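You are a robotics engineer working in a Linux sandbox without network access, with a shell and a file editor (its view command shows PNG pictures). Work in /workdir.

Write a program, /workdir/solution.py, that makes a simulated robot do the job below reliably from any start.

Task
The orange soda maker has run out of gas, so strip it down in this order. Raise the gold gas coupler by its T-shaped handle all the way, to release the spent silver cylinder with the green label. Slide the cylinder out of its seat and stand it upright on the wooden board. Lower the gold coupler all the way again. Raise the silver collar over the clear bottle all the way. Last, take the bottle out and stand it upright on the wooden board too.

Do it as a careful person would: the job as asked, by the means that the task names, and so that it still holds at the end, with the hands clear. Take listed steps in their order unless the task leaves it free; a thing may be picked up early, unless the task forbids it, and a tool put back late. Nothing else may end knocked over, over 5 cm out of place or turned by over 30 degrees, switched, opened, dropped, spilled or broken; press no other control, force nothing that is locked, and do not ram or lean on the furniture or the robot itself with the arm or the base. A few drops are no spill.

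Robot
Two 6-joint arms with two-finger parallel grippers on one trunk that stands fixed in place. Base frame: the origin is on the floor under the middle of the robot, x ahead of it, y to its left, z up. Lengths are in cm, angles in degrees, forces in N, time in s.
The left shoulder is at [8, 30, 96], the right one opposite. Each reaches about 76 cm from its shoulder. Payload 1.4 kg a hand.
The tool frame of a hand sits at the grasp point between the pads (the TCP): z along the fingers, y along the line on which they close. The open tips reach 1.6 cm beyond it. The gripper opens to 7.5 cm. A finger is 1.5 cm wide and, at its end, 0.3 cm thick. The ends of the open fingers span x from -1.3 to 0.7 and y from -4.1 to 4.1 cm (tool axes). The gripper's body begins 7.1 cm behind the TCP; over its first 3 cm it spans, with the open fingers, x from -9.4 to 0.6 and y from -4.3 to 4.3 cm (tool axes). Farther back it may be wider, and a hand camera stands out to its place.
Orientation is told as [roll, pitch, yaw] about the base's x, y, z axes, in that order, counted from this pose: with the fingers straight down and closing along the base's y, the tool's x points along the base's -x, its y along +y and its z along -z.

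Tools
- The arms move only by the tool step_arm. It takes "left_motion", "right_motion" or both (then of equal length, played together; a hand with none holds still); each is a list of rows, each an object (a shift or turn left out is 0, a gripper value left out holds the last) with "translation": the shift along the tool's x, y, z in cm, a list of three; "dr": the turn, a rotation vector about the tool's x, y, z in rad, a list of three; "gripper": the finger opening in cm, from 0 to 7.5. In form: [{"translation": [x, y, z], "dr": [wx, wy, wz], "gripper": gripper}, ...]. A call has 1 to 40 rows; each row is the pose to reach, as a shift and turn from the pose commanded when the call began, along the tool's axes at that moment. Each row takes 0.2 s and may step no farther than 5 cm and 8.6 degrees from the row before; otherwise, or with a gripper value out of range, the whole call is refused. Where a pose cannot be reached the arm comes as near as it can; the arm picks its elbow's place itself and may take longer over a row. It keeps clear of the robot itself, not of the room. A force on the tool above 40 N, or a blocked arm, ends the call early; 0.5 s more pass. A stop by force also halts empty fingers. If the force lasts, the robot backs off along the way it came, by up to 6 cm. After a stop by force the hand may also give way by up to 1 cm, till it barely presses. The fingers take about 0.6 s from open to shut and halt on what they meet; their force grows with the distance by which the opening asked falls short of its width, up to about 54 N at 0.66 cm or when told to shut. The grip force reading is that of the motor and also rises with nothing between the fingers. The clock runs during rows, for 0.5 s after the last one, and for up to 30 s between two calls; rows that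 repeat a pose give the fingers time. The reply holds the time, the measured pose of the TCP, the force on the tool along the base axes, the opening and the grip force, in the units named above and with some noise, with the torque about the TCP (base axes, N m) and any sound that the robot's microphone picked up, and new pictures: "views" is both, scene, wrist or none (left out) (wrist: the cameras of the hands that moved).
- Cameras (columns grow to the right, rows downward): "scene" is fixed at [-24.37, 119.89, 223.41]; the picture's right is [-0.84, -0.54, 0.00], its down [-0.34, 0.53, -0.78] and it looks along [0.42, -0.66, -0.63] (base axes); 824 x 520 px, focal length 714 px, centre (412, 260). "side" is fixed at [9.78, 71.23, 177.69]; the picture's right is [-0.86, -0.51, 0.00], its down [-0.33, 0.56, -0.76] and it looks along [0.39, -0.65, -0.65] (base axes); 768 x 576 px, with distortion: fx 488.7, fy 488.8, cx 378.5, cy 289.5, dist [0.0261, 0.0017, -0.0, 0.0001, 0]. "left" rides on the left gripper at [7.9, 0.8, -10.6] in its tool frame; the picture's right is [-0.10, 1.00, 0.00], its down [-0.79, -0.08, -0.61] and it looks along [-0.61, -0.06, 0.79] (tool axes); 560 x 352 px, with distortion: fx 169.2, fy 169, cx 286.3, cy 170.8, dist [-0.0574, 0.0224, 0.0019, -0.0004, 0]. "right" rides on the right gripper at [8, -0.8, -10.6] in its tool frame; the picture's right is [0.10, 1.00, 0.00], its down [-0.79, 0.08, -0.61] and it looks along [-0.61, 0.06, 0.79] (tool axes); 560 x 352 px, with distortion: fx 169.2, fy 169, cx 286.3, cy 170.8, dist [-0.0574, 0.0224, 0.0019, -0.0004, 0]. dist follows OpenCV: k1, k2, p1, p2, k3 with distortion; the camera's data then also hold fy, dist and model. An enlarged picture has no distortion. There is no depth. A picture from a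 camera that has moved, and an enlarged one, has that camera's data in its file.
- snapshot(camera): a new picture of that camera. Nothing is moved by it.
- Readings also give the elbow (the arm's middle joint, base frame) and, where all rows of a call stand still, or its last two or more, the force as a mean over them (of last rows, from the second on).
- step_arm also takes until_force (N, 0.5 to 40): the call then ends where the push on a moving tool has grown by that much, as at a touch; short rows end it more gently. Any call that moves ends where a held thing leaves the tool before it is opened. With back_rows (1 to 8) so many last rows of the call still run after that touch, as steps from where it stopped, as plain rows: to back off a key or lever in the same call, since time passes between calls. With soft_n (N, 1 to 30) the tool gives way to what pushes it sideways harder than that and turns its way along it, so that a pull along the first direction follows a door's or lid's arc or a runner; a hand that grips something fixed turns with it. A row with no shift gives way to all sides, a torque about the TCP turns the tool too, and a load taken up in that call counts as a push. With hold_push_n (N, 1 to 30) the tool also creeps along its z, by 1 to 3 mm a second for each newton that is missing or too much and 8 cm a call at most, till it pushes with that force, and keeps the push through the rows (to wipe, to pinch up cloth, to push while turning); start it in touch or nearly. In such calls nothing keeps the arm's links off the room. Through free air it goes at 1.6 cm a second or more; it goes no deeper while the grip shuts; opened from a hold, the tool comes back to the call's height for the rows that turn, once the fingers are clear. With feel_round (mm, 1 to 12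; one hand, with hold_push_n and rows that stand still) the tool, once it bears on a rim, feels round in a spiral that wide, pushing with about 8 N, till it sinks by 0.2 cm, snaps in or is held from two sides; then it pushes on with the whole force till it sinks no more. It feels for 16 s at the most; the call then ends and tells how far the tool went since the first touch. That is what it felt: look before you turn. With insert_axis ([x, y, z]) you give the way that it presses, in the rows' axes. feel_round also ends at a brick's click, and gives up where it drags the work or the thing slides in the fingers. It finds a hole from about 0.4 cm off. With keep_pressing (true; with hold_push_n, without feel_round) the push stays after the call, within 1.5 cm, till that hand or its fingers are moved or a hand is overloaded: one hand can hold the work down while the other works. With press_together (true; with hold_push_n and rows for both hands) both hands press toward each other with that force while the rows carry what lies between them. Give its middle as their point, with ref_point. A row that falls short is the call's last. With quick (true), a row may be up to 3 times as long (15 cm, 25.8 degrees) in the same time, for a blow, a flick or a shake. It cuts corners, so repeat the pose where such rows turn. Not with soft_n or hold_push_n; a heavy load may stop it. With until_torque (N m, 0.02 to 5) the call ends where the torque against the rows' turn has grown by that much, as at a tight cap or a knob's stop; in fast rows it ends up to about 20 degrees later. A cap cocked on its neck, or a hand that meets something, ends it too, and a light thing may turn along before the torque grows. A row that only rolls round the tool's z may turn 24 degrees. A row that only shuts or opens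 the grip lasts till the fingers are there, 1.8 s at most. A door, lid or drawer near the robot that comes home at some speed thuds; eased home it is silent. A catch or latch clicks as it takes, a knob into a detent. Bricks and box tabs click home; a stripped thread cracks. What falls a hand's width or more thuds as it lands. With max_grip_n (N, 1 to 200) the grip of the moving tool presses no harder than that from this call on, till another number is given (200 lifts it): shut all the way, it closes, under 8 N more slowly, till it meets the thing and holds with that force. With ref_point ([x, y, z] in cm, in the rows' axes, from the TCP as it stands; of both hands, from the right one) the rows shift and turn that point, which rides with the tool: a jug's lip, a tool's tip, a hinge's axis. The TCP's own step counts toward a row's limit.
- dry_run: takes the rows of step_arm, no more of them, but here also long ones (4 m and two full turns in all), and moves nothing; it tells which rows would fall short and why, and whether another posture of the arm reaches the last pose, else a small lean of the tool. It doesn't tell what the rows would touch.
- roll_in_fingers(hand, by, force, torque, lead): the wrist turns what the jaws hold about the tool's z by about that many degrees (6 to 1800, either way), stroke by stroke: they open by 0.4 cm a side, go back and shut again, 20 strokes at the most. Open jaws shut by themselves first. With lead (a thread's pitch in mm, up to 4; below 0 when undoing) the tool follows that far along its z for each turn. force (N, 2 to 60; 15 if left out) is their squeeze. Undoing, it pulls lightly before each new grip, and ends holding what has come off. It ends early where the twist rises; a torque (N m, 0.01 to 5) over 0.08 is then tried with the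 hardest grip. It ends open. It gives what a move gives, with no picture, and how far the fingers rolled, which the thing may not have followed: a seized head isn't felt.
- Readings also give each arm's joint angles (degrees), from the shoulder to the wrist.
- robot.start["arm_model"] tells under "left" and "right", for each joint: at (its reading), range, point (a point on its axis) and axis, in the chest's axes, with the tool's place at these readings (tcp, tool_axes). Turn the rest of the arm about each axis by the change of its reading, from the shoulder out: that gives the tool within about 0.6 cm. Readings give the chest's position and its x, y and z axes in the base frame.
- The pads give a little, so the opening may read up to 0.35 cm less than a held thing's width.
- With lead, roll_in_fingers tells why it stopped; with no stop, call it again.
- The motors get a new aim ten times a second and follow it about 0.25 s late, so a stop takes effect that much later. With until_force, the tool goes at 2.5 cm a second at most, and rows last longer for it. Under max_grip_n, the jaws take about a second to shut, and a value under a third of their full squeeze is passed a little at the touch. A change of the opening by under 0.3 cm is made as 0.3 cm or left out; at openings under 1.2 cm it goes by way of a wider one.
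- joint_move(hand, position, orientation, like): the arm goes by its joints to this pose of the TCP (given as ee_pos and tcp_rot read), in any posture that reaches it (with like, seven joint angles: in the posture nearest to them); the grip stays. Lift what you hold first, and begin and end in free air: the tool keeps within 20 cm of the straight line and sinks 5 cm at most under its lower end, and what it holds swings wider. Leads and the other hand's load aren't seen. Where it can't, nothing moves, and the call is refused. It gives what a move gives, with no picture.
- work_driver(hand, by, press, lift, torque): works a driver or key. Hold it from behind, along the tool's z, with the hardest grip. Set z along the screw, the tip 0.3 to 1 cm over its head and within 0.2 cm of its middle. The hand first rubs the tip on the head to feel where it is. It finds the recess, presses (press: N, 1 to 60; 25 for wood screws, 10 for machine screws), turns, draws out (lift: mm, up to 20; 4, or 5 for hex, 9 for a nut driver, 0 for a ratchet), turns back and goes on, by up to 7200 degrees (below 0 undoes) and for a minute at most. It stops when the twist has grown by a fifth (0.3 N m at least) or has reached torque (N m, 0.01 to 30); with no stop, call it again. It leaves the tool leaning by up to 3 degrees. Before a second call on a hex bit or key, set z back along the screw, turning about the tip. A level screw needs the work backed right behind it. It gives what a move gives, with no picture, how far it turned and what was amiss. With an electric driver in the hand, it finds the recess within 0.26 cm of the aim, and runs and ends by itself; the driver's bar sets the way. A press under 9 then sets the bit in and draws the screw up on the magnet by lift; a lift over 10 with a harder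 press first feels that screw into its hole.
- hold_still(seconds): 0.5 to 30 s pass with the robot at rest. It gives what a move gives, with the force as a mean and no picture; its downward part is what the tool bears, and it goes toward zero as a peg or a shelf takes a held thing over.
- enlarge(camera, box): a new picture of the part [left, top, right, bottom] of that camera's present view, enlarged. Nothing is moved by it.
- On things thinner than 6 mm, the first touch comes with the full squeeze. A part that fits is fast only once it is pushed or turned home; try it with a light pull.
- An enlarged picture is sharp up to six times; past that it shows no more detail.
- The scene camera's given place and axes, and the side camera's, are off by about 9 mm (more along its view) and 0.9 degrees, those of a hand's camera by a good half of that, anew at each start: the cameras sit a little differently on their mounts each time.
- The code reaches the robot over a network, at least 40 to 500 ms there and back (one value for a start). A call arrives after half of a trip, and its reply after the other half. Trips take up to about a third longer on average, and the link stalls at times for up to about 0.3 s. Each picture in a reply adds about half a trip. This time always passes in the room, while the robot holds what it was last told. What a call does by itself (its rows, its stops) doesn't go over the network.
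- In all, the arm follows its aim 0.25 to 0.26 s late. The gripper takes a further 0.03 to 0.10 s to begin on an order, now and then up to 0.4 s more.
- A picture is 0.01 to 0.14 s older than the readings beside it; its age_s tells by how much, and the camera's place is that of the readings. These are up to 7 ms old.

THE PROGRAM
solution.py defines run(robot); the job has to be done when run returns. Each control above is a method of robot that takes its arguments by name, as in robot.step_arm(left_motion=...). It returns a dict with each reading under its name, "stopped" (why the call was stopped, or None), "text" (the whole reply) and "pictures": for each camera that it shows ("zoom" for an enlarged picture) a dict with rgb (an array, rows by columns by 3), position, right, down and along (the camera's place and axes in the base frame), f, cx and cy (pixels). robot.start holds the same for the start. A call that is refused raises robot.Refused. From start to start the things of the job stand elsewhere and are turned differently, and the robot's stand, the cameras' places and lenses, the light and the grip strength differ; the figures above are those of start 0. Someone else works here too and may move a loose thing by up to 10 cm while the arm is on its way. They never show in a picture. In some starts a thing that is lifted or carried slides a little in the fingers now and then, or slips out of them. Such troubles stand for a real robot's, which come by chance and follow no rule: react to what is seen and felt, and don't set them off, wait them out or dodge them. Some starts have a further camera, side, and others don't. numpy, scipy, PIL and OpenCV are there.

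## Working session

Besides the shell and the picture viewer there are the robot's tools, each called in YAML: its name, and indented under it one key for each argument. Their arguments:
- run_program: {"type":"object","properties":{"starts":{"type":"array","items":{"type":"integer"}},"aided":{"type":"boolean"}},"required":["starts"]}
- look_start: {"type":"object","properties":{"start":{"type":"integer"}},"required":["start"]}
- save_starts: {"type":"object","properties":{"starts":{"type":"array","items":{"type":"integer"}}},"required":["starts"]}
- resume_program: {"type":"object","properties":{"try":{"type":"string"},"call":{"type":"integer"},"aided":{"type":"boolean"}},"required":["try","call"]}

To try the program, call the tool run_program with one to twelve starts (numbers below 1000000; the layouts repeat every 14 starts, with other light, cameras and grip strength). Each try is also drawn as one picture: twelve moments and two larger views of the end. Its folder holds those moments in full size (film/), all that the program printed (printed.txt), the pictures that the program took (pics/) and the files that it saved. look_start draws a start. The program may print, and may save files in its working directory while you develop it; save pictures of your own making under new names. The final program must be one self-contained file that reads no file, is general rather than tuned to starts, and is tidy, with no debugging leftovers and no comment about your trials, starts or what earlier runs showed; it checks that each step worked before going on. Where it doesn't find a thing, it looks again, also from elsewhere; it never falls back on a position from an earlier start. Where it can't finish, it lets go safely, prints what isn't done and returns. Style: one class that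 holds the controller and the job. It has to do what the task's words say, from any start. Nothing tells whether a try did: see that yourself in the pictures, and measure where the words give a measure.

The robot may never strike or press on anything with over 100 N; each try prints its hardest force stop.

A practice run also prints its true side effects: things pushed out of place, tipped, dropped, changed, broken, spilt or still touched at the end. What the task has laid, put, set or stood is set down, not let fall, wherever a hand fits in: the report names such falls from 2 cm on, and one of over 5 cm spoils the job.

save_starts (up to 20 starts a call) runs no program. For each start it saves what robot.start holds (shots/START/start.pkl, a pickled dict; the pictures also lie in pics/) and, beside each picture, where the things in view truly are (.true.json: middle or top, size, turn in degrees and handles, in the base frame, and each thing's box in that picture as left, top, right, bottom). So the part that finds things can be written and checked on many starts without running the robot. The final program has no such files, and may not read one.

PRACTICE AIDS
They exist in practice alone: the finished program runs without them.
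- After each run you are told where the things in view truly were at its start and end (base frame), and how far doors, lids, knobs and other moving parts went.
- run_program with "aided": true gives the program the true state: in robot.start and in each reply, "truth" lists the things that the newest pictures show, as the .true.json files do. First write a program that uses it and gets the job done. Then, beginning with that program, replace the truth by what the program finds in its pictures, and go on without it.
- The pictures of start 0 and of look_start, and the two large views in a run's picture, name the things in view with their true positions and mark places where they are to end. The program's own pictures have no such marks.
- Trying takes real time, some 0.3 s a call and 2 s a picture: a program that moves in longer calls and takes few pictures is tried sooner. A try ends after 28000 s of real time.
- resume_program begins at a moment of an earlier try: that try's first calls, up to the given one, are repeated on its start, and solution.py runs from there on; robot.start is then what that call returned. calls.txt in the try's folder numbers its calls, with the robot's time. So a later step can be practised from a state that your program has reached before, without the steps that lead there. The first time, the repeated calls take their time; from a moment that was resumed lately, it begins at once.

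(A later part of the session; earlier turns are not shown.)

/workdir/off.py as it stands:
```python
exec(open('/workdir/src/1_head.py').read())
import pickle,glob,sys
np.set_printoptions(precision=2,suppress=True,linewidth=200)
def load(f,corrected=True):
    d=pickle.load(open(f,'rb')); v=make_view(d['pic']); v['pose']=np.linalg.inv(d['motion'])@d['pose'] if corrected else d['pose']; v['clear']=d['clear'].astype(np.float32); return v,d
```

```bash
cd /workdir && sed -n 420,720p src/2_ctl.py; cat src/dev.py; cat rep.py; cat lg.sh; cat t33.py
```

```text
            views = self.follow_machine()
        yield views
        for hand in self.SIDE:
            with suppress(Setback):
                self.unpark(hand)
                self.set_fingers(hand, OPEN)
                yield [self.locate(hand, 2.0)]
            with suppress(Setback):
                yield [self.overview(hand)]
            self.park(hand)

    def find_board(self, views, least):
        """Take the board's pose from the view that shows it best, and tell how well that does."""
        for pose, quality in [search_board(view, self.scene()) for view in views]:
            if quality > least:
                self.board, least = pose, quality
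        return least

    def survey(self):
        """See where the machine, the board and the things that have been handled now stand."""
        self.unseen |= {name for name in self.standing if not self.seated(name)}
        board_fit = GOOD_FIT
        for attempt, views in enumerate(self.lookouts()):
            board_fit = self.find_board(views, board_fit)
            if board_fit == GOOD_FIT:
                continue
            for name in sorted(self.unseen):
                foot, quality = search_standing(views, name, self.standing[name], self.ground, self.scene(name))
                if quality > (SURE if attempt else LIKELY):
                    self.standing[name] = foot
                    self.unseen.remove(name)
            if not self.unseen:
                break
        self.park(*self.SIDE)
        if self.seated("cylinder"):
            self.standing["cylinder"] = SEAT["cylinder"]
        if board_fit == GOOD_FIT:
            raise Setback("the board is not to be seen")
        if self.unseen:
            raise Setback(f"the {min(self.unseen)} is not to be seen standing")

    # ------------------------------------------------------------ the sliders

    def grasp(self, hand, name, grip, way):
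        """Go in along a way, stopping to look, and shut the fingers with a grip told from the thing."""
        self.set_fingers(hand, OPENING[name][0])
        for (distance, dip), doubt in zip(STOPS[name], (1.0, 0.4)):
            stop = frame(self.position(name) - distance * way) @ grip @ frame(rotation=turn(Y, dip))
            self.reach(hand, stop, within=(0.7, 0.9))
            self.look_at(hand, name, doubt)
        goal = frame(self.position(name)) @ grip
        self.way_out[hand] = (OPENING[name][1], grip[:3, :3].T @ way * -11)
        self.reach(hand, frame(-4.2 * way) @ goal, within=(0.3, 0.6), pace=2.0)
        self.reach(hand, goal, slack=1.1, pace=1.0)
        self.set_fingers(hand, 0, SQUEEZE.get(name, 200))
        if not self.grips(hand, name):
            raise Setback(f"the fingers missed the {name}")

    def hold_column(self, hand):
        """Grasp the machine's column: straight on, unless the arm would have to stretch for that."""
        for yaw in -self.SIDE[hand] * np.arange(0, 21, 5):
            grip = frame(COLUMN_HOLD, hand_axes(yaw))
            if np.linalg.norm(self.from_shoulder(hand, apply(grip, -HAND_LENGTH * Z))) < WRIST_REACH:
                break
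        self.overview(hand)
        self.grasp(hand, "column", grip, heading(yaw, 0.15))

    def stroke(self, pull, force, bases, helper):
        """Swell a pull up to a force and ease it again, and tell whether the stroke ran to its end.

        The helper holds against the pull, as far as its soft arm can.
        """
        shares = np.array([0.25, 0.5, 0.75, 1, 1, 1, 1, 0.75, 0.5, 0.25, 0])
        forces, routes = 3 + shares * (force - 3), {}
        for hand, base in bases.items():
            if hand == helper:
                routes[hand] = [self.strained(hand, base, -size * pull - 2 * Z)
                                for size in np.minimum(forces, 17 / self.sag(hand) - 2)]
            else:
                routes[hand] = [self.strained(hand, frame(1.5 * share * pull[2] * Z) @ base, size * pull)
                                for share, size in zip(shares, forces)]
        try:
            self.steer(routes, pace=4.5, spin=8.0)
        except Setback:
            return False
        return True

    def drive(self, hand, name, height, helper):
        """Drive the gripped slider to its stop by ever firmer strokes, and tell whether it was felt.

        The pull slants through the column's foot, so that it does not tip the machine. The stop
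        counts as felt after one whole stroke that gains nothing, or after two that were cut short.
        """
        sense, lever = (1 if height > 0 else -1), self.pose(hand)[:3, 3] - [-2.5, -2.5, 0]
        pull = sense * self.machine[:3, :3] @ (lever / lever[2])
        start = {each: self.read_pose(each) for each in (hand, helper) if each}
        left_to_go = abs(height - self.raised[name])
        force, gone, gain, stalls = self.effort[name], 0.0, 0.0, 0
        for _ in range(18):
            whole = self.stroke(pull, force, {**start, hand: frame(sense * gone * Z) @ start[hand]}, helper)
            last_gain, gain = gain, sense * (self.read_pose(hand) - start[hand])[2, 3] - gone
            if gone > left_to_go - 0.6 and gain < max(0.15, last_gain / 2):
                stalls += 2 if whole else 1
            gone += gain
            if stalls >= 2 or not self.grips(hand, name):
                break
            if gain > 0.5 and not stalls:
                self.effort[name] = force
            if gain < 1.0:
                force = min(force + 3, MOST_FORCE)
        self.raised[name] += sense * gone
        self.relax(*start)
        return stalls > 0

    def move_slider(self, name, height):
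        """Raise or lower a slider all the way by its handle, and see that it got there."""
        hand, grip, way = self.HANDLE[name]
        helper = next(other for other in self.SIDE if other != hand) if height > 0 else None
        if helper:
            self.hold_column(helper)
        self.overview(hand)
        self.grasp(hand, name, grip, way)
        at_stop = self.drive(hand, name, height, helper)
        self.let_go(hand)
        if helper:
            self.let_go(helper)
            self.park(helper)
        if not at_stop or abs(self.find_slider(self.overview(hand), name) - height) > 0.9:
            raise Setback(f"the {name} stopped short")
        self.raised[name] = height

    # ------------------------------------------------------------ the loose things

    def pick(self, hand, name, yaw, dip=0.0):
        """Grasp a standing thing."""
        self.unseen.add(name)
        self.grasp(hand, name, frame(GRASP_HEIGHT[name] * Z, hand_axes(yaw, dip)), heading(yaw, 0.12))
        pose, foot = self.pose(hand), self.standing.pop(name)
        self.held[hand] = (name, np.linalg.inv(pose) @ frame(np.r_[pose[:2, 3], foot[2]]))
        self.find_held(hand)

    def holding(self, hand, foot, yaw):
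        """The hand's pose, pointing along a yaw, that has the held thing upright with its foot at a place."""
        seat = self.held[hand][1]
        own_yaw = np.degrees(np.arctan2(seat[2, 1], seat[2, 0]))
        return frame(foot, turn(Z, yaw - own_yaw)) @ np.linalg.inv(seat)

    def foot(self, hand):
        return (self.pose(hand) @ self.held[hand][1])[:3, 3]

    def yaw(self, hand):
        x, y = self.pose(hand)[:2, 2]
        return np.degrees(np.arctan2(y, x))

    def weigh(self, hand, pose):
        """Learn the held thing's weight from a move up and a move down, so that friction cancels."""
        name, misses = self.held[hand][0], []
        for rise in (1.0, -1.0):
            goal = frame(rise * Z) @ pose
            self.hop(hand, (goal, self.weight[name], 3))
            misses.append((goal - self.pose(hand))[2, 3])
        self.weight[name] += np.mean(misses) / self.sag(hand)

    def carry(self, hand, way, place, final_yaw):
        """Take the held thing's weight, lead its foot along a way and set it down gently on a place."""
        foot, yaw, weight = self.foot(hand), self.yaw(hand), self.weight[self.held[hand][0]]
        stages = [(self.holding(hand, foot, yaw), weight - 2, 5)] if self.load(hand) < weight - 4 else []
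        way = np.array([foot, *way, place + 2 * Z])
        lengths = np.linalg.norm(np.diff(way, axis=0), axis=1)
        for point, length, share in zip(way[1:], lengths, np.cumsum(lengths) / lengths.sum()):
            count = 3 + int(length * min(0.5, (23 - 3 * len(lengths)) / lengths.sum()))
            stages.append((self.holding(hand, point, yaw + share * (final_yaw - yaw)), weight, count))
        final = self.holding(hand, place, final_yaw)
        self.hop(hand, *stages, (frame(-Z) @ final, weight, 6), (final, -1.0, 6))

    def release(self, hand):
        """Right the thing that has been set down, and let go of it."""
        self.find_held(hand)
        self.hop(hand, (self.holding(hand, self.foot(hand), self.yaw(hand)), -1.0, 3))
        self.relax(hand)
        self.standing[self.held[hand][0]] = self.ground(self.foot(hand))
        self.let_go(hand)

    def carry_to_board(self, hand, way, slant):
        """Carry the held thing onto the board, and let go once the board is seen to be under it."""
        name = self.held[hand][0]
        for _ in range(3):
            place = self.place_for(name)
            self.carry(hand, way, place, self.facing(hand, place) + slant)
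            self.find_board([self.fixed_view(camera) for camera in self.sight], CLOSE_FIT)
            if self.on_board(name, self.foot(hand)):
                break
            way = [np.r_[self.foot(hand)[:2], BOARD_SIZE[2] + 2]]
        self.release(hand)

    def unseat_cylinder(self, hand):
        """Lean the cylinder until its valve clears the coupler, and draw it up out of its cup."""
        yaw = self.facing(hand, SEAT["cylinder"]) + 43
        self.overview(hand)
        self.pick(hand, "cylinder", yaw)
        foot, weight = self.foot(hand), self.weight["cylinder"]
        leaning = motion_of(turns(7, foot, [X])[0]) @ self.holding(hand, foot, yaw)
        self.reach(hand, leaning, pace=0.6, spin=2.0)
        outside = self.holding(hand, OUTSIDE, self.facing(hand, OUTSIDE) + 45)
        self.hop(hand, (leaning, weight - 2, 5), (frame([0, -1.3, 7.0]) @ leaning, weight, 9),
                 (frame([-3, -7, 7.0]) @ leaning, weight, 6), (frame(2 * Z) @ outside, weight, 5),
                 (outside, weight, 3))
        self.weigh(hand, outside)
        self.find_held(hand)

    def stand_cylinder(self):
        """Bring the cylinder one stage on: by the right hand to the wayside, by the left to the board."""
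        foot = self.standing["cylinder"]
        if foot[1] > WAYSIDE[1] - 5:
            self.pick("left", "cylinder", self.facing("left", foot) - 30)
            foot = self.foot("left")
            self.carry_to_board("left", [[*foot[:2], 4.5], [foot[0], max(foot[1], 20), 4.5]], -42)
            return
        if self.seated("cylinder"):
            self.unseat_cylinder("right")
        else:
            self.pick("right", "cylinder", self.facing("right", foot) + 35)
        foot = self.foot("right")
        self.carry("right", [[*foot[:2], 2.5], [WAYSIDE[0], foot[1] + 2, 2.0]], WAYSIDE, 65)
        self.release("right")

    def stand_bottle(self):
        """Draw the bottle out from under the collar, barely lifted, and carry it onto the board."""
        hand, foot = "left", self.standing["bottle"]
        yaw = -10 if foot[1] < PLATE_SIZE[1] / 2 else self.facing(hand, foot)
        self.overview(hand)
        self.pick(hand, "bottle", yaw, dip=-12)
        foot, weight = self.foot(hand), USUAL_WEIGHT["bottle"]
        x, y = min(foot[0], BOTTLE_OUT[0]), max(foot[1], BOTTLE_OUT[1])
        out = self.holding(hand, [x, y, BOTTLE_OUT[2]], yaw)
        self.hop(hand, (self.holding(hand, foot + 0.4 * Z, yaw), weight, 3),
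                 (self.holding(hand, [x, y, foot[2] + 0.8], yaw), weight, 6), (out, weight, 2))
        self.weigh(hand, out)
        self.carry_to_board(hand, [[x, max(y, 16.0), BOTTLE_OUT[2] + 0.4]], 0)

    # ------------------------------------------------------------ the job

    def put_down(self, hand):
        """After a setback, stand the held thing on the nearest steady place, unless it has slipped out."""
        name, foot = self.held[hand][0], self.foot(hand)
        if self.grips(hand, name, leeway=0.5):
            lane = [[WAYSIDE[0], y, 0.0] for y in range(-20, 8)] if name == "cylinder" else []
            places = np.vstack([SEAT[name], *lane, self.board_places()])
            place = places[np.linalg.norm((places - foot)[:, :2], axis=1).argmin()]
            with suppress(Setback):
                if np.linalg.norm((place - foot)[:2]) > 1.5:
                    self.carry(hand, [np.r_[foot[:2], max(foot[2], place[2] + 1.5)]], place, self.yaw(hand))
                self.hop(hand, (self.holding(hand, place, self.yaw(hand)), -1.0, 8))
        self.standing[name] = self.ground(self.pose(hand)[:3, 3])

    def clear_hands(self):
        """Let go of whatever the hands hold, and move them out of the way."""
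        for hand in list(self.way_out):
            if hand in self.held:
                self.put_down(hand)
            self.relax(hand)
            self.let_go(hand)
        self.park(*self.SIDE)

    def open_steps(self):
        """The steps that are still to be done, in their order."""
        placed_well = {name: name in self.standing and name not in self.unseen
                       and self.on_board(name, self.standing[name]) for name in SEAT}
        if placed_well["cylinder"] and self.seated("bottle"):
            placed_well["cylinder"] = np.linalg.norm(self.standing["cylinder"] - self.place_for("cylinder")) < 7
        steps = [("raise the gas coupler", partial(self.move_slider, "coupler", TRAVEL["coupler"]),
                  self.seated("cylinder") and self.raised["coupler"] != TRAVEL["coupler"]),
                 ("stand the cylinder on the board", self.stand_cylinder, not placed_well["cylinder"]),
                 ("lower the gas coupler", partial(self.move_slider, "coupler", 0.0),
                  self.seated("cylinder") or self.raised["coupler"] != 0),
                 ("raise the collar", partial(self.move_slider, "collar", TRAVEL["collar"]),
                  self.raised["collar"] != TRAVEL["collar"]),
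                 ("stand the bottle on the board", self.stand_bottle, not placed_well["bottle"])]
        return [(words, action) for words, action, needed in steps if needed]

    def run(self):
        self.steer({hand: [frame([30, 30 * side, 100], hand_axes(0, 90)), self.park_pose(hand)]
                    for hand, side in self.SIDE.items()})
        self.parked = set(self.SIDE)
        for _ in range(self.MOST_ROUNDS):
            try:
                self.clear_hands()
                self.survey()
                steps = self.open_steps()
                if not steps:
                    print("The soda maker is stripped down.")
                    return
                steps[0][1]()
            except (Setback, self.robot.Refused) as setback:
                print("Setback:", setback)
        with suppress(Setback, self.robot.Refused):
            self.clear_hands()
        print("Not done:", "; ".join(words for words, _ in self.open_steps()))


# ======================= development only
import pickle, time, traceback
np.set_printoptions(precision=2, suppress=True, linewidth=190)
_LOG = open('log.txt', 'w')
def log(*a, **k):
    print(*a, file=_LOG, flush=True, **k)
def ypr(R): return Rotation.from_matrix(R @ turn(Y, 90).T).as_euler('ZYX', degrees=True).round(1)
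def draw(view, solids, name):
    im = np.clip(np.exp(view['log']) - 15, 0, 255); im = (255 * (im / 255) ** .7).astype(np.uint8)
    im = cv2.resize(im, None, fx=2, fy=2, interpolation=cv2.INTER_CUBIC)
    P = outline(view, solids)[0]
    if len(P):
        for u, v in (project(view, P) * 2 + .5): cv2.circle(im, (int(u * 16), int(v * 16)), 12, (0, 255, 255), -1, cv2.LINE_AA, 4)
    cv2.imwrite(name, im[:, :, ::-1], [cv2.IMWRITE_JPEG_QUALITY, 85])
_best_fit, _make_view, _search_standing, _search_board, _search_machine = best_fit, make_view, search_standing, search_board, search_machine
JOB = []
HIDE_SIDE = False
def make_view(pic): return dict(_make_view(pic), pic=pic)
def dump(kind, view, **k):
    s = JOB[0]; s.fits += 1; name = '%s%03d_%02d' % (kind, s.n, s.fits)
    pickle.dump(dict(pic=view['pic'], pose=view['pose'], clear=view['clear'] > 0, T=dict(s.T), **k), open(name + '.pkl', 'wb'))
    return name
def best_fit(view, solids, twists, blockers=()):
    t = time.process_time(); motion, share = _best_fit(view, solids, twists, blockers)
    eye = view['pose'][:3, 3] + 13 * view['pose'][:3, 2] if view['pose'][2, 3] < 50 else np.zeros(3)
    name = dump('fit', view, solids=solids, twists=twists, blockers=blockers, motion=motion, share=share)
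    log('   %s share %.2f moved' % (name, share), (apply(motion, eye) - eye).round(1), np.degrees(rotvec(motion[:3, :3])).round(1), '%.1fs' % (time.process_time() - t))
    draw(view, placed(solids, motion), name + '.jpg')
    return motion, share
def search_standing(views, n, near, ground, blockers):
    t = time.process_time(); foot, q = _search_standing(views, n, near, ground, blockers); s = JOB[0]
    for view in views: name = dump('thing', view, name=n, near=near, board=s.board, blockers=blockers, foot=foot, q=q, true=s.true_foot(n))
    log('   %s %s at' % (name, n), foot.round(1), 'q%.2f' % q, 'true', s.true_foot(n), '%.1fs' % (time.process_time() - t))
    return foot, q
def search_board(view, blockers):
    t = time.process_time(); b, q = _search_board(view, blockers); s = JOB[0]; T = s.T.get('wooden board')
    name = dump('board', view, blockers=blockers, board=b, q=q)
    log('   %s' % name, b[:2, 3].round(1), round(np.degrees(np.arctan2(b[1, 0], b[0, 0])) % 180), 'q%.2f' % q, 'true', s.rel(T['centre'])[:2].round(1) if T else '', round((T['yaw'] - s.T['soda maker']['yaw']) % 180) if T else '', '%.1fs' % (time.process_time() - t))
    return b, q
def search_machine(view):
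    t = time.process_time(); p, q = _search_machine(view)
    log('   machine', p[:3, 3].round(1), np.degrees(rotvec(p[:3, :3])).round(1), 'q%.2f' % q, '%.1fs' % (time.process_time() - t), JOB[0].tru()[:30])
    return p, q
class Spy:
    def __init__(s, robot):
        s.r = robot; s.n = 0; s.T = {}; s.note(robot.start); s.start = dict(robot.start)
        if HIDE_SIDE: s.start['pictures'] = {k: v for k, v in robot.start['pictures'].items() if k != 'side'}
    def note(s, r):
        t = r.get('truth')
        if t: s.T.update({x['name']: x for x in (t if isinstance(t, list) else t['things'])})
    def __getattr__(s, k):
        f = getattr(s.r, k)
        if k in ('start', 'Refused'): return f
        def g(**a):
            r = f(**a); s.n += 1; s.note(r); return r
        return g
class Dev(SodaMakerJob):
    fits = 0
    n = property(lambda s: s.robot.n); T = property(lambda s: s.robot.T)
    def __init__(s, robot):
        JOB.append(s); log('cameras', list(Spy(robot).start['pictures']), np.round(robot.start['pictures']['scene']['position'])); super().__init__(Spy(robot))
    def rel(s, p):
        m = s.T['soda maker']; return turn(Z, 180 - m['yaw']) @ (np.array(p) - m['centre'] + 18.5 * Z)
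    def true_foot(s, n):
        k, h = {'cylinder': ('gas cylinder', 13.6), 'bottle': ('soda bottle', 11.25)}[n]
        return (s.rel(s.T[k]['centre']) - h * Z).round(1) if k in s.T and 'soda maker' in s.T else None
    def tru(s):
        T = s.T
        if 'soda maker' not in T: return ''
        return '| m%st%s y%s cp %s col %s cyl%st%s bot%st%s' % (np.array(T['soda maker']['centre'])[:2].round(1), T['soda maker']['tilt'], round(T['soda maker']['yaw'] % 360 - 180), T.get('gas coupler', {}).get('now'), T.get('soda maker collar', {}).get('now'), s.true_foot('cylinder'), T.get('gas cylinder', {}).get('tilt'), s.true_foot('bottle'), T.get('soda bottle', {}).get('tilt'))
    def step(s, rows, **o):
        r = super().step(rows, **o)
        extra = [l[:250] for l in r['text'].split('\n') if not l.startswith(('time', 'left_', 'right_', 'chest', 'stopped', 'stops so', 'truth')) and 'joints allow' not in l and l.strip()]
        for hand in rows:
            P = s.pose(hand) if s.machine is not None else s.read_pose(hand); last = rows[hand][-1]
            lag = difference(s.read_pose(hand), s.aim[hand] @ frame(last.get('translation', [0, 0, 0]), Rotation.from_rotvec(last.get('dr', [0, 0, 0])).as_matrix()))
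            log('%d %.0fs %s n%d' % (s.n, r['time'], hand[0], len(rows[hand])), P[:3, 3].round(1), ypr(P[:3, :3]).round().astype(int), 'lag', lag[:3].round(1), 'F%s w%.2f' % (np.array(r[hand + '_ft_force']).round().astype(int), r[hand + '_grip_width']), ('!! %s %s' % (r['stopped'] or '', extra or '')) if r['stopped'] or extra else '', s.tru())
        return r
def _trace(name):
    f = getattr(SodaMakerJob, name)
    def g(s, *a, **k):
        if name not in ('hop', 'find_held', 'look_at', 'weigh'): log('>>', name, *[x.round(1) if isinstance(x, np.ndarray) else round(x, 1) if isinstance(x, float) else x for x in a if isinstance(x, (str, float, int)) or (isinstance(x, np.ndarray) and x.ndim == 1 and name == 'carry')], '@%d' % s.n)
        try: r = f(s, *a, **k)
        except Setback as e: log('!! setback in', name, e); raise
        if name == 'find_slider': log('   seen %.2f' % r, s.tru())
        if name == 'drive': log('   done drive', r, {k: round(v, 2) for k, v in s.raised.items()}, s.effort, s.tru())
        if name in ('release', 'pick', 'weigh', 'hop', 'put_down'): log('   done', name, {k: round(float(v), 1) for k, v in s.weight.items()} if name in ('weigh',) else '', *[s.foot(h).round(1) for h in s.held], s.tru())
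        if name == 'look_at' and a[1] != 'column': log('   target', s.position(a[1]).round(1), 'err', s.error[a[0]].round(1))
        return r
    setattr(Dev, name, g)
for _n in ('grasp', 'drive', 'pick', 'release', 'weigh', 'hop', 'carry', 'put_down', 'survey', 'look_at', 'find_slider', 'find_machine', 'find_held', 'stand_cylinder', 'stand_bottle', 'move_slider'): _trace(_n)
def run(robot):
    try: Dev(robot).run()
    except Exception: log('!!', traceback.format_exc()); print('CRASH', traceback.format_exc()[-600:])
import re,sys,numpy as np
def vec(s): return np.array([float(v) for v in s.split()])
for d in sys.argv[1:]:
    L=open(d+'/log.txt').read().split('\n'); out=[d.split('/')[-1]]
    phase=''; m0=None; last=None; touches=[]; shares=[]; strokes=0; tilts=[]
    for l in L:
        if l.startswith('cameras'): out.append(('2' if 'side' in l else '1')+'cam'+('L' if float(l.split('[')[-1].split()[1])>40 else 'R' if float(l.split('[')[-1].split()[1])<-40 else 'O'))
        if l.startswith('>>'):
            w=l.split(); 
            if w[1] in('grasp','drive','carry','release','survey','find_slider','put_down'): phase=w[1]+(':'+w[3][:3] if w[1] in('grasp','drive') else '')
            if w[1]=='drive': strokes=0
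        m=re.search(r'\| m\[(.*?)\]t(\d+) y(-?\d+) cp (\S+) col (\S+) cyl\[(.*?)\]t(\d+) bot\[(.*?)\]t(\d+)',l)
        if m:
            p=vec(m[1])
            if m0 is None: m0=p
            if last is not None and np.linalg.norm(p-last)>.25 and not phase.startswith('drive'): touches.append('%s@%s:%.1f'%(phase,l.split()[0],np.linalg.norm(p-last)))
            last=p; yaw=m[3]
        if re.match(r'\d+ \d+s ',l) and phase.startswith('drive'): strokes+=1
        f=re.match(r'\s+(fit\S+) share (\S+)',l)
        if f: shares.append((float(f[2]),f[1]))
        if 'done drive' in l: out.append('%s%s'%('' if 'True' in l else 'FAIL', re.findall(r"\{'coupler': ([\d.]+), 'collar': ([\d.]+)\}",l.replace('np.float64',''))[-1][int(phase.endswith('col'))].replace('.0','N')))
        if 'done release' in l and m: out.append('rel[%s]'%','.join((m[6] if 'stand_bottle' not in '\n'.join(L[:L.index(l)]) else m[8]).split()))
        if 'done weigh' in l: out.append('w'+'/'.join(re.findall(r': (-?[\d.]+)',l.split('}')[0])))
        t=re.match(r'\s+thing\S+ (\w+) at \[(.*?)\] q(\S+) true \[(.*?)\]',l)
        if t and (float(t[3])<.68 or np.linalg.norm(vec(t[2])-vec(t[4]))>1.2): out.append('%s q%s e%.1f'%(t[1][:3],t[3],np.linalg.norm(vec(t[2])-vec(t[4]))))
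        if l.startswith('!! setback in') and ('move_slider' in l or 'stand_' in l or 'survey' in l): out.append('SETBACK('+l[14:60]+')')
    print(' '.join(out),'| moved',(last-m0).round(1) if last is not None else '','yaw',yaw if last is not None else '','| low',[ '%s:%.2f'%(b[3:6],a) for a,b in sorted(shares)[:3]],'| touch',touches)
# usage: lg.sh dir [grep pattern] [width]
grep -E "${2:-.}" $1/log.txt | grep -v '^  File\|^    [a-z~^]*[.^~(:]\|^    raise\|^    return\|Traceback' | sed 's/  */ /g; s/\[ /[/g; s/ \]/]/g; s/\. / /g; s/\.\]/]/g; s/np.float64//g; s/; the commanded pose is now the measured one//' | cut -c1-${3:-200}
exec(open('off.py').read())
import json,re,time
from PIL import Image
from multiprocessing import Pool
def search2(view):
    spots = np.array([[x, y, USUAL_WORKTOP] for x in np.arange(30, 95, 2.0) for y in np.arange(-55, 55, 2.0)])
    inside = np.array([[x, -2, z] for x in (-3, 3) for z in range(6, 32, 4)]
                      + [[x, y, 35] for x in (-3, 0, 3) for y in range(-3, 11, 3)])
    contents = [part for name, seat in SEAT.items() for part in placed(LOOSE[name], frame(seat))]
    results = []
    for yaw in (0, -12, 12):
        score = sum(read(view["orange"], project(view, spots + turn(Z, yaw) @ point)) for point in inside)
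        for _ in range(3 if yaw == 0 else 1):
            spot = spots[np.argmax(score)]
            score[np.linalg.norm(spots - spot, axis=1) < 10] = 0
            guess = frame(spot, turn(Z, yaw))
            twists = shifts(3, (X, Y)) + shifts(1.5, [Z]) + turns(5, spot, [Z]) + turns(0.6, spot)
            motion, share = fit_solids(view, placed(BODY[:2], guess), twists, placed(contents, guess), bands=(2.0, 1.0, 0.5))
            pose = motion @ guess
            results.append((pose, share * np.mean(read(view["orange"], project(view, apply(pose, inside))))))
    return max(results, key=lambda result: result[1])
def pic(f):
    j=json.load(open(f[:-4]+'.json')); return dict({k:np.array(v) if isinstance(v,list) else v for k,v in j.items()},rgb=np.array(Image.open(f).convert('RGB')))
def one(a):
    f,t=a; v=make_view(pic(f)); out=[]
    for fn in (search_machine,search2):
        p,q=fn(v); out+=[q,np.linalg.norm(p[:2,3]-t),p[2,3]-91,np.degrees(rotvec(p[:3,:3]))[2]]
    return out
if __name__=='__main__':
    A=[]
    for d in sorted(glob.glob('runs/02[6-9]*')+glob.glob('runs/034*')):
        t=np.array([float(x) for x in re.search(r'm\[(.*?)\]',open(d+'/log.txt').read())[1].split()])
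        A+=[(f,t) for f in sorted(glob.glob(d+'/pics/*_scene.png')+glob.glob(d+'/pics/*_side.png'))]
    R=np.array(Pool(2).map(one,A)); print(len(A))
    for k in (0,4):
        print('q',np.percentile(R[:,k],[0,5,50]),'err',np.percentile(R[:,k+1],[50,95,100]),'z',np.percentile(abs(R[:,k+2]),[50,95,100]),'yaw',np.percentile(abs(R[:,k+3]),[50,95,100]))
    for a,r in zip(A,R):
        if r[0]<.35 or r[4]<.35 or max(r[1],r[5])>3.5 or max(abs(r[3]),abs(r[7]))>5: print(a[0],r)
```

```bash
cd /workdir && ls runs | tail -20; python3 rep.py runs/034*
```

```text
029_start39
029_start40
029_start41
029_start42
029_start43
030_start36
032_start36
033_start36
034_start36
034_start44
034_start45
034_start46
034_start47
034_start48
034_start49
034_start50
034_start51
034_start52
034_start53
034_start54
034_start36 2camL 27N w13.1/2.1 rel[-11.2,6.1,-0.] rel[-5.2,37.4,2.2] 27N FAIL36N SETBACK(move_slider the collar stopped short) SETBACK(move_slider a pose was out of reach) 36N w13.1/2.7 rel[-7.9,22.2,2.2] | moved [0.3 0.4] yaw -6 | low ['282:0.51', '275:0.52', '083:0.56'] | touch []
034_start44 2camO 30N w12.4/2.1 rel[-11.2,6.6,-0.] rel[2.2,38.9,2.2] 30N 15N w12.4/2.2 rel[-6.8,26.1,2.2] | moved [ 0.3 -0.2] yaw -2 | low ['047:0.56', '103:0.59', '126:0.59'] | touch []
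034_start45 2camO 24N w12.8/2.1 rel[-11.1,7.7,-0.] rel[5.9,39.9,2.2] 24N 24N w12.8/2.4 rel[-6.9,27.4,2.2] | moved [0.6 0.6] yaw 0 | low ['184:0.44', '020:0.49', '046:0.54'] | touch []
034_start46 2camO 21N w13.0/2.1 rel[-11.5,6.9,-0.] rel[0.,38.9,2.2] 21N 27N w13.0/2.7 rel[-8.5,27.3,2.2] | moved [-0.2  0.8] yaw 3 | low ['052:0.55', '046:0.57', '127:0.57'] | touch []
034_start47 2camL 18N w13.1/2.1 rel[-11.6,7.1,-0.] rel[5.,41.,2.2] 18N cyl q0.66 e0.3 18N cyl q0.66 e0.4 w13.1/2.2 rel[-7.2,24.9,2.2] cyl q0.66 e0.5 | moved [0.3 0. ] yaw 0 | low ['050:0.59', '105:0.60', '129:0.60'] | touch []
034_start48 2camL 21N w13.4/2.1 rel[-11.6,6.7,-0.] rel[2.4,40.2,2.2] 21N 27N w13.4/2.5 rel[-7.3,26.3,2.2] | moved [0.  1.3] yaw 3 | low ['183:0.53', '046:0.55', '138:0.57'] | touch []
034_start49 2camO 30N w12.8/2.1 rel[-11.1,6.5,-0.] rel[3.5,40.2,2.2] 30N 21N w12.8/2.5 rel[-8.3,31.7,2.2] | moved [-0.3 -0.6] yaw -1 | low ['138:0.60', '053:0.62', '111:0.63'] | touch []
034_start50 2camR 24N w12.6/2.1 rel[-11.4,6.5,-0.] rel[-1.7,38.7,2.2] 24N 21N w12.6/2.6 rel[-7.2,24.4,2.2] | moved [0.8 0. ] yaw -6 | low ['185:0.47', '138:0.52', '163:0.53'] | touch ['grasp:col@17:0.3']
034_start51 2camL 27N w13.7/2.1 rel[-11.3,7.5,-0.] rel[3.8,39.2,2.2] cyl q0.67 e0.5 27N 21N w13.7/2.3 rel[-7.3,25.2,2.2] | moved [0.2 0.2] yaw -2 | low ['191:0.50', '050:0.59', '106:0.59'] | touch []
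034_start52 2camL 24N SETBACK(stand_cylinder stopped in row 28 (right hand):) rel[-10.3,6.7,-0.] rel[-2.9,37.9,2.2] 24N 18N w13.6/2.5 rel[-8.,23.,2.2] | moved [0.5 0.8] yaw 2 | low ['143:0.50', '138:0.56', '019:0.59'] | touch []
034_start53 2camL 24N w12.5/2.1 rel[-11.2,6.8,-0.] SETBACK(stand_cylinder a pose was out of reach) SETBACK(stand_cylinder a pose was out of reach) SETBACK(stand_cylinder a pose was out of reach) SETBACK(stand_cylinder a pose was out of reach) SETBACK(stand_cylinder a pose was out of reach) SETBACK(stand_cylinder a pose was out of reach) SETBACK(stand_cylinder stopped in row 15 (left hand): ) SETBACK(stand_cylinder a pose was out of reach) SETBACK(stand_cylinder a pose was out of reach) SETBACK(stand_cylinder a pose was out of reach) SETBACK(stand_cylinder a pose was out of reach) SETBACK(stand_cylinder a pose was out of reach) SETBACK(stand_cylinder a pose was out of reach) SETBACK(stand_cylinder a pose was out of reach) | moved [-0.2 -0.8] yaw -2 | low ['078:0.34', '147:0.35', '170:0.36'] | touch []
034_start54 2camL 24N w13.1/2.1 rel[-11.2,6.8,-0.] rel[0.4,39.8,2.2] 24N 27N SETBACK(stand_bottle stopped in row 11 (left hand): th) w13.1/2.5 rel[-7.8,24.9,2.2] | moved [0.2 1. ] yaw 1 | low ['205:0.46', '212:0.48', '185:0.52'] | touch []
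```

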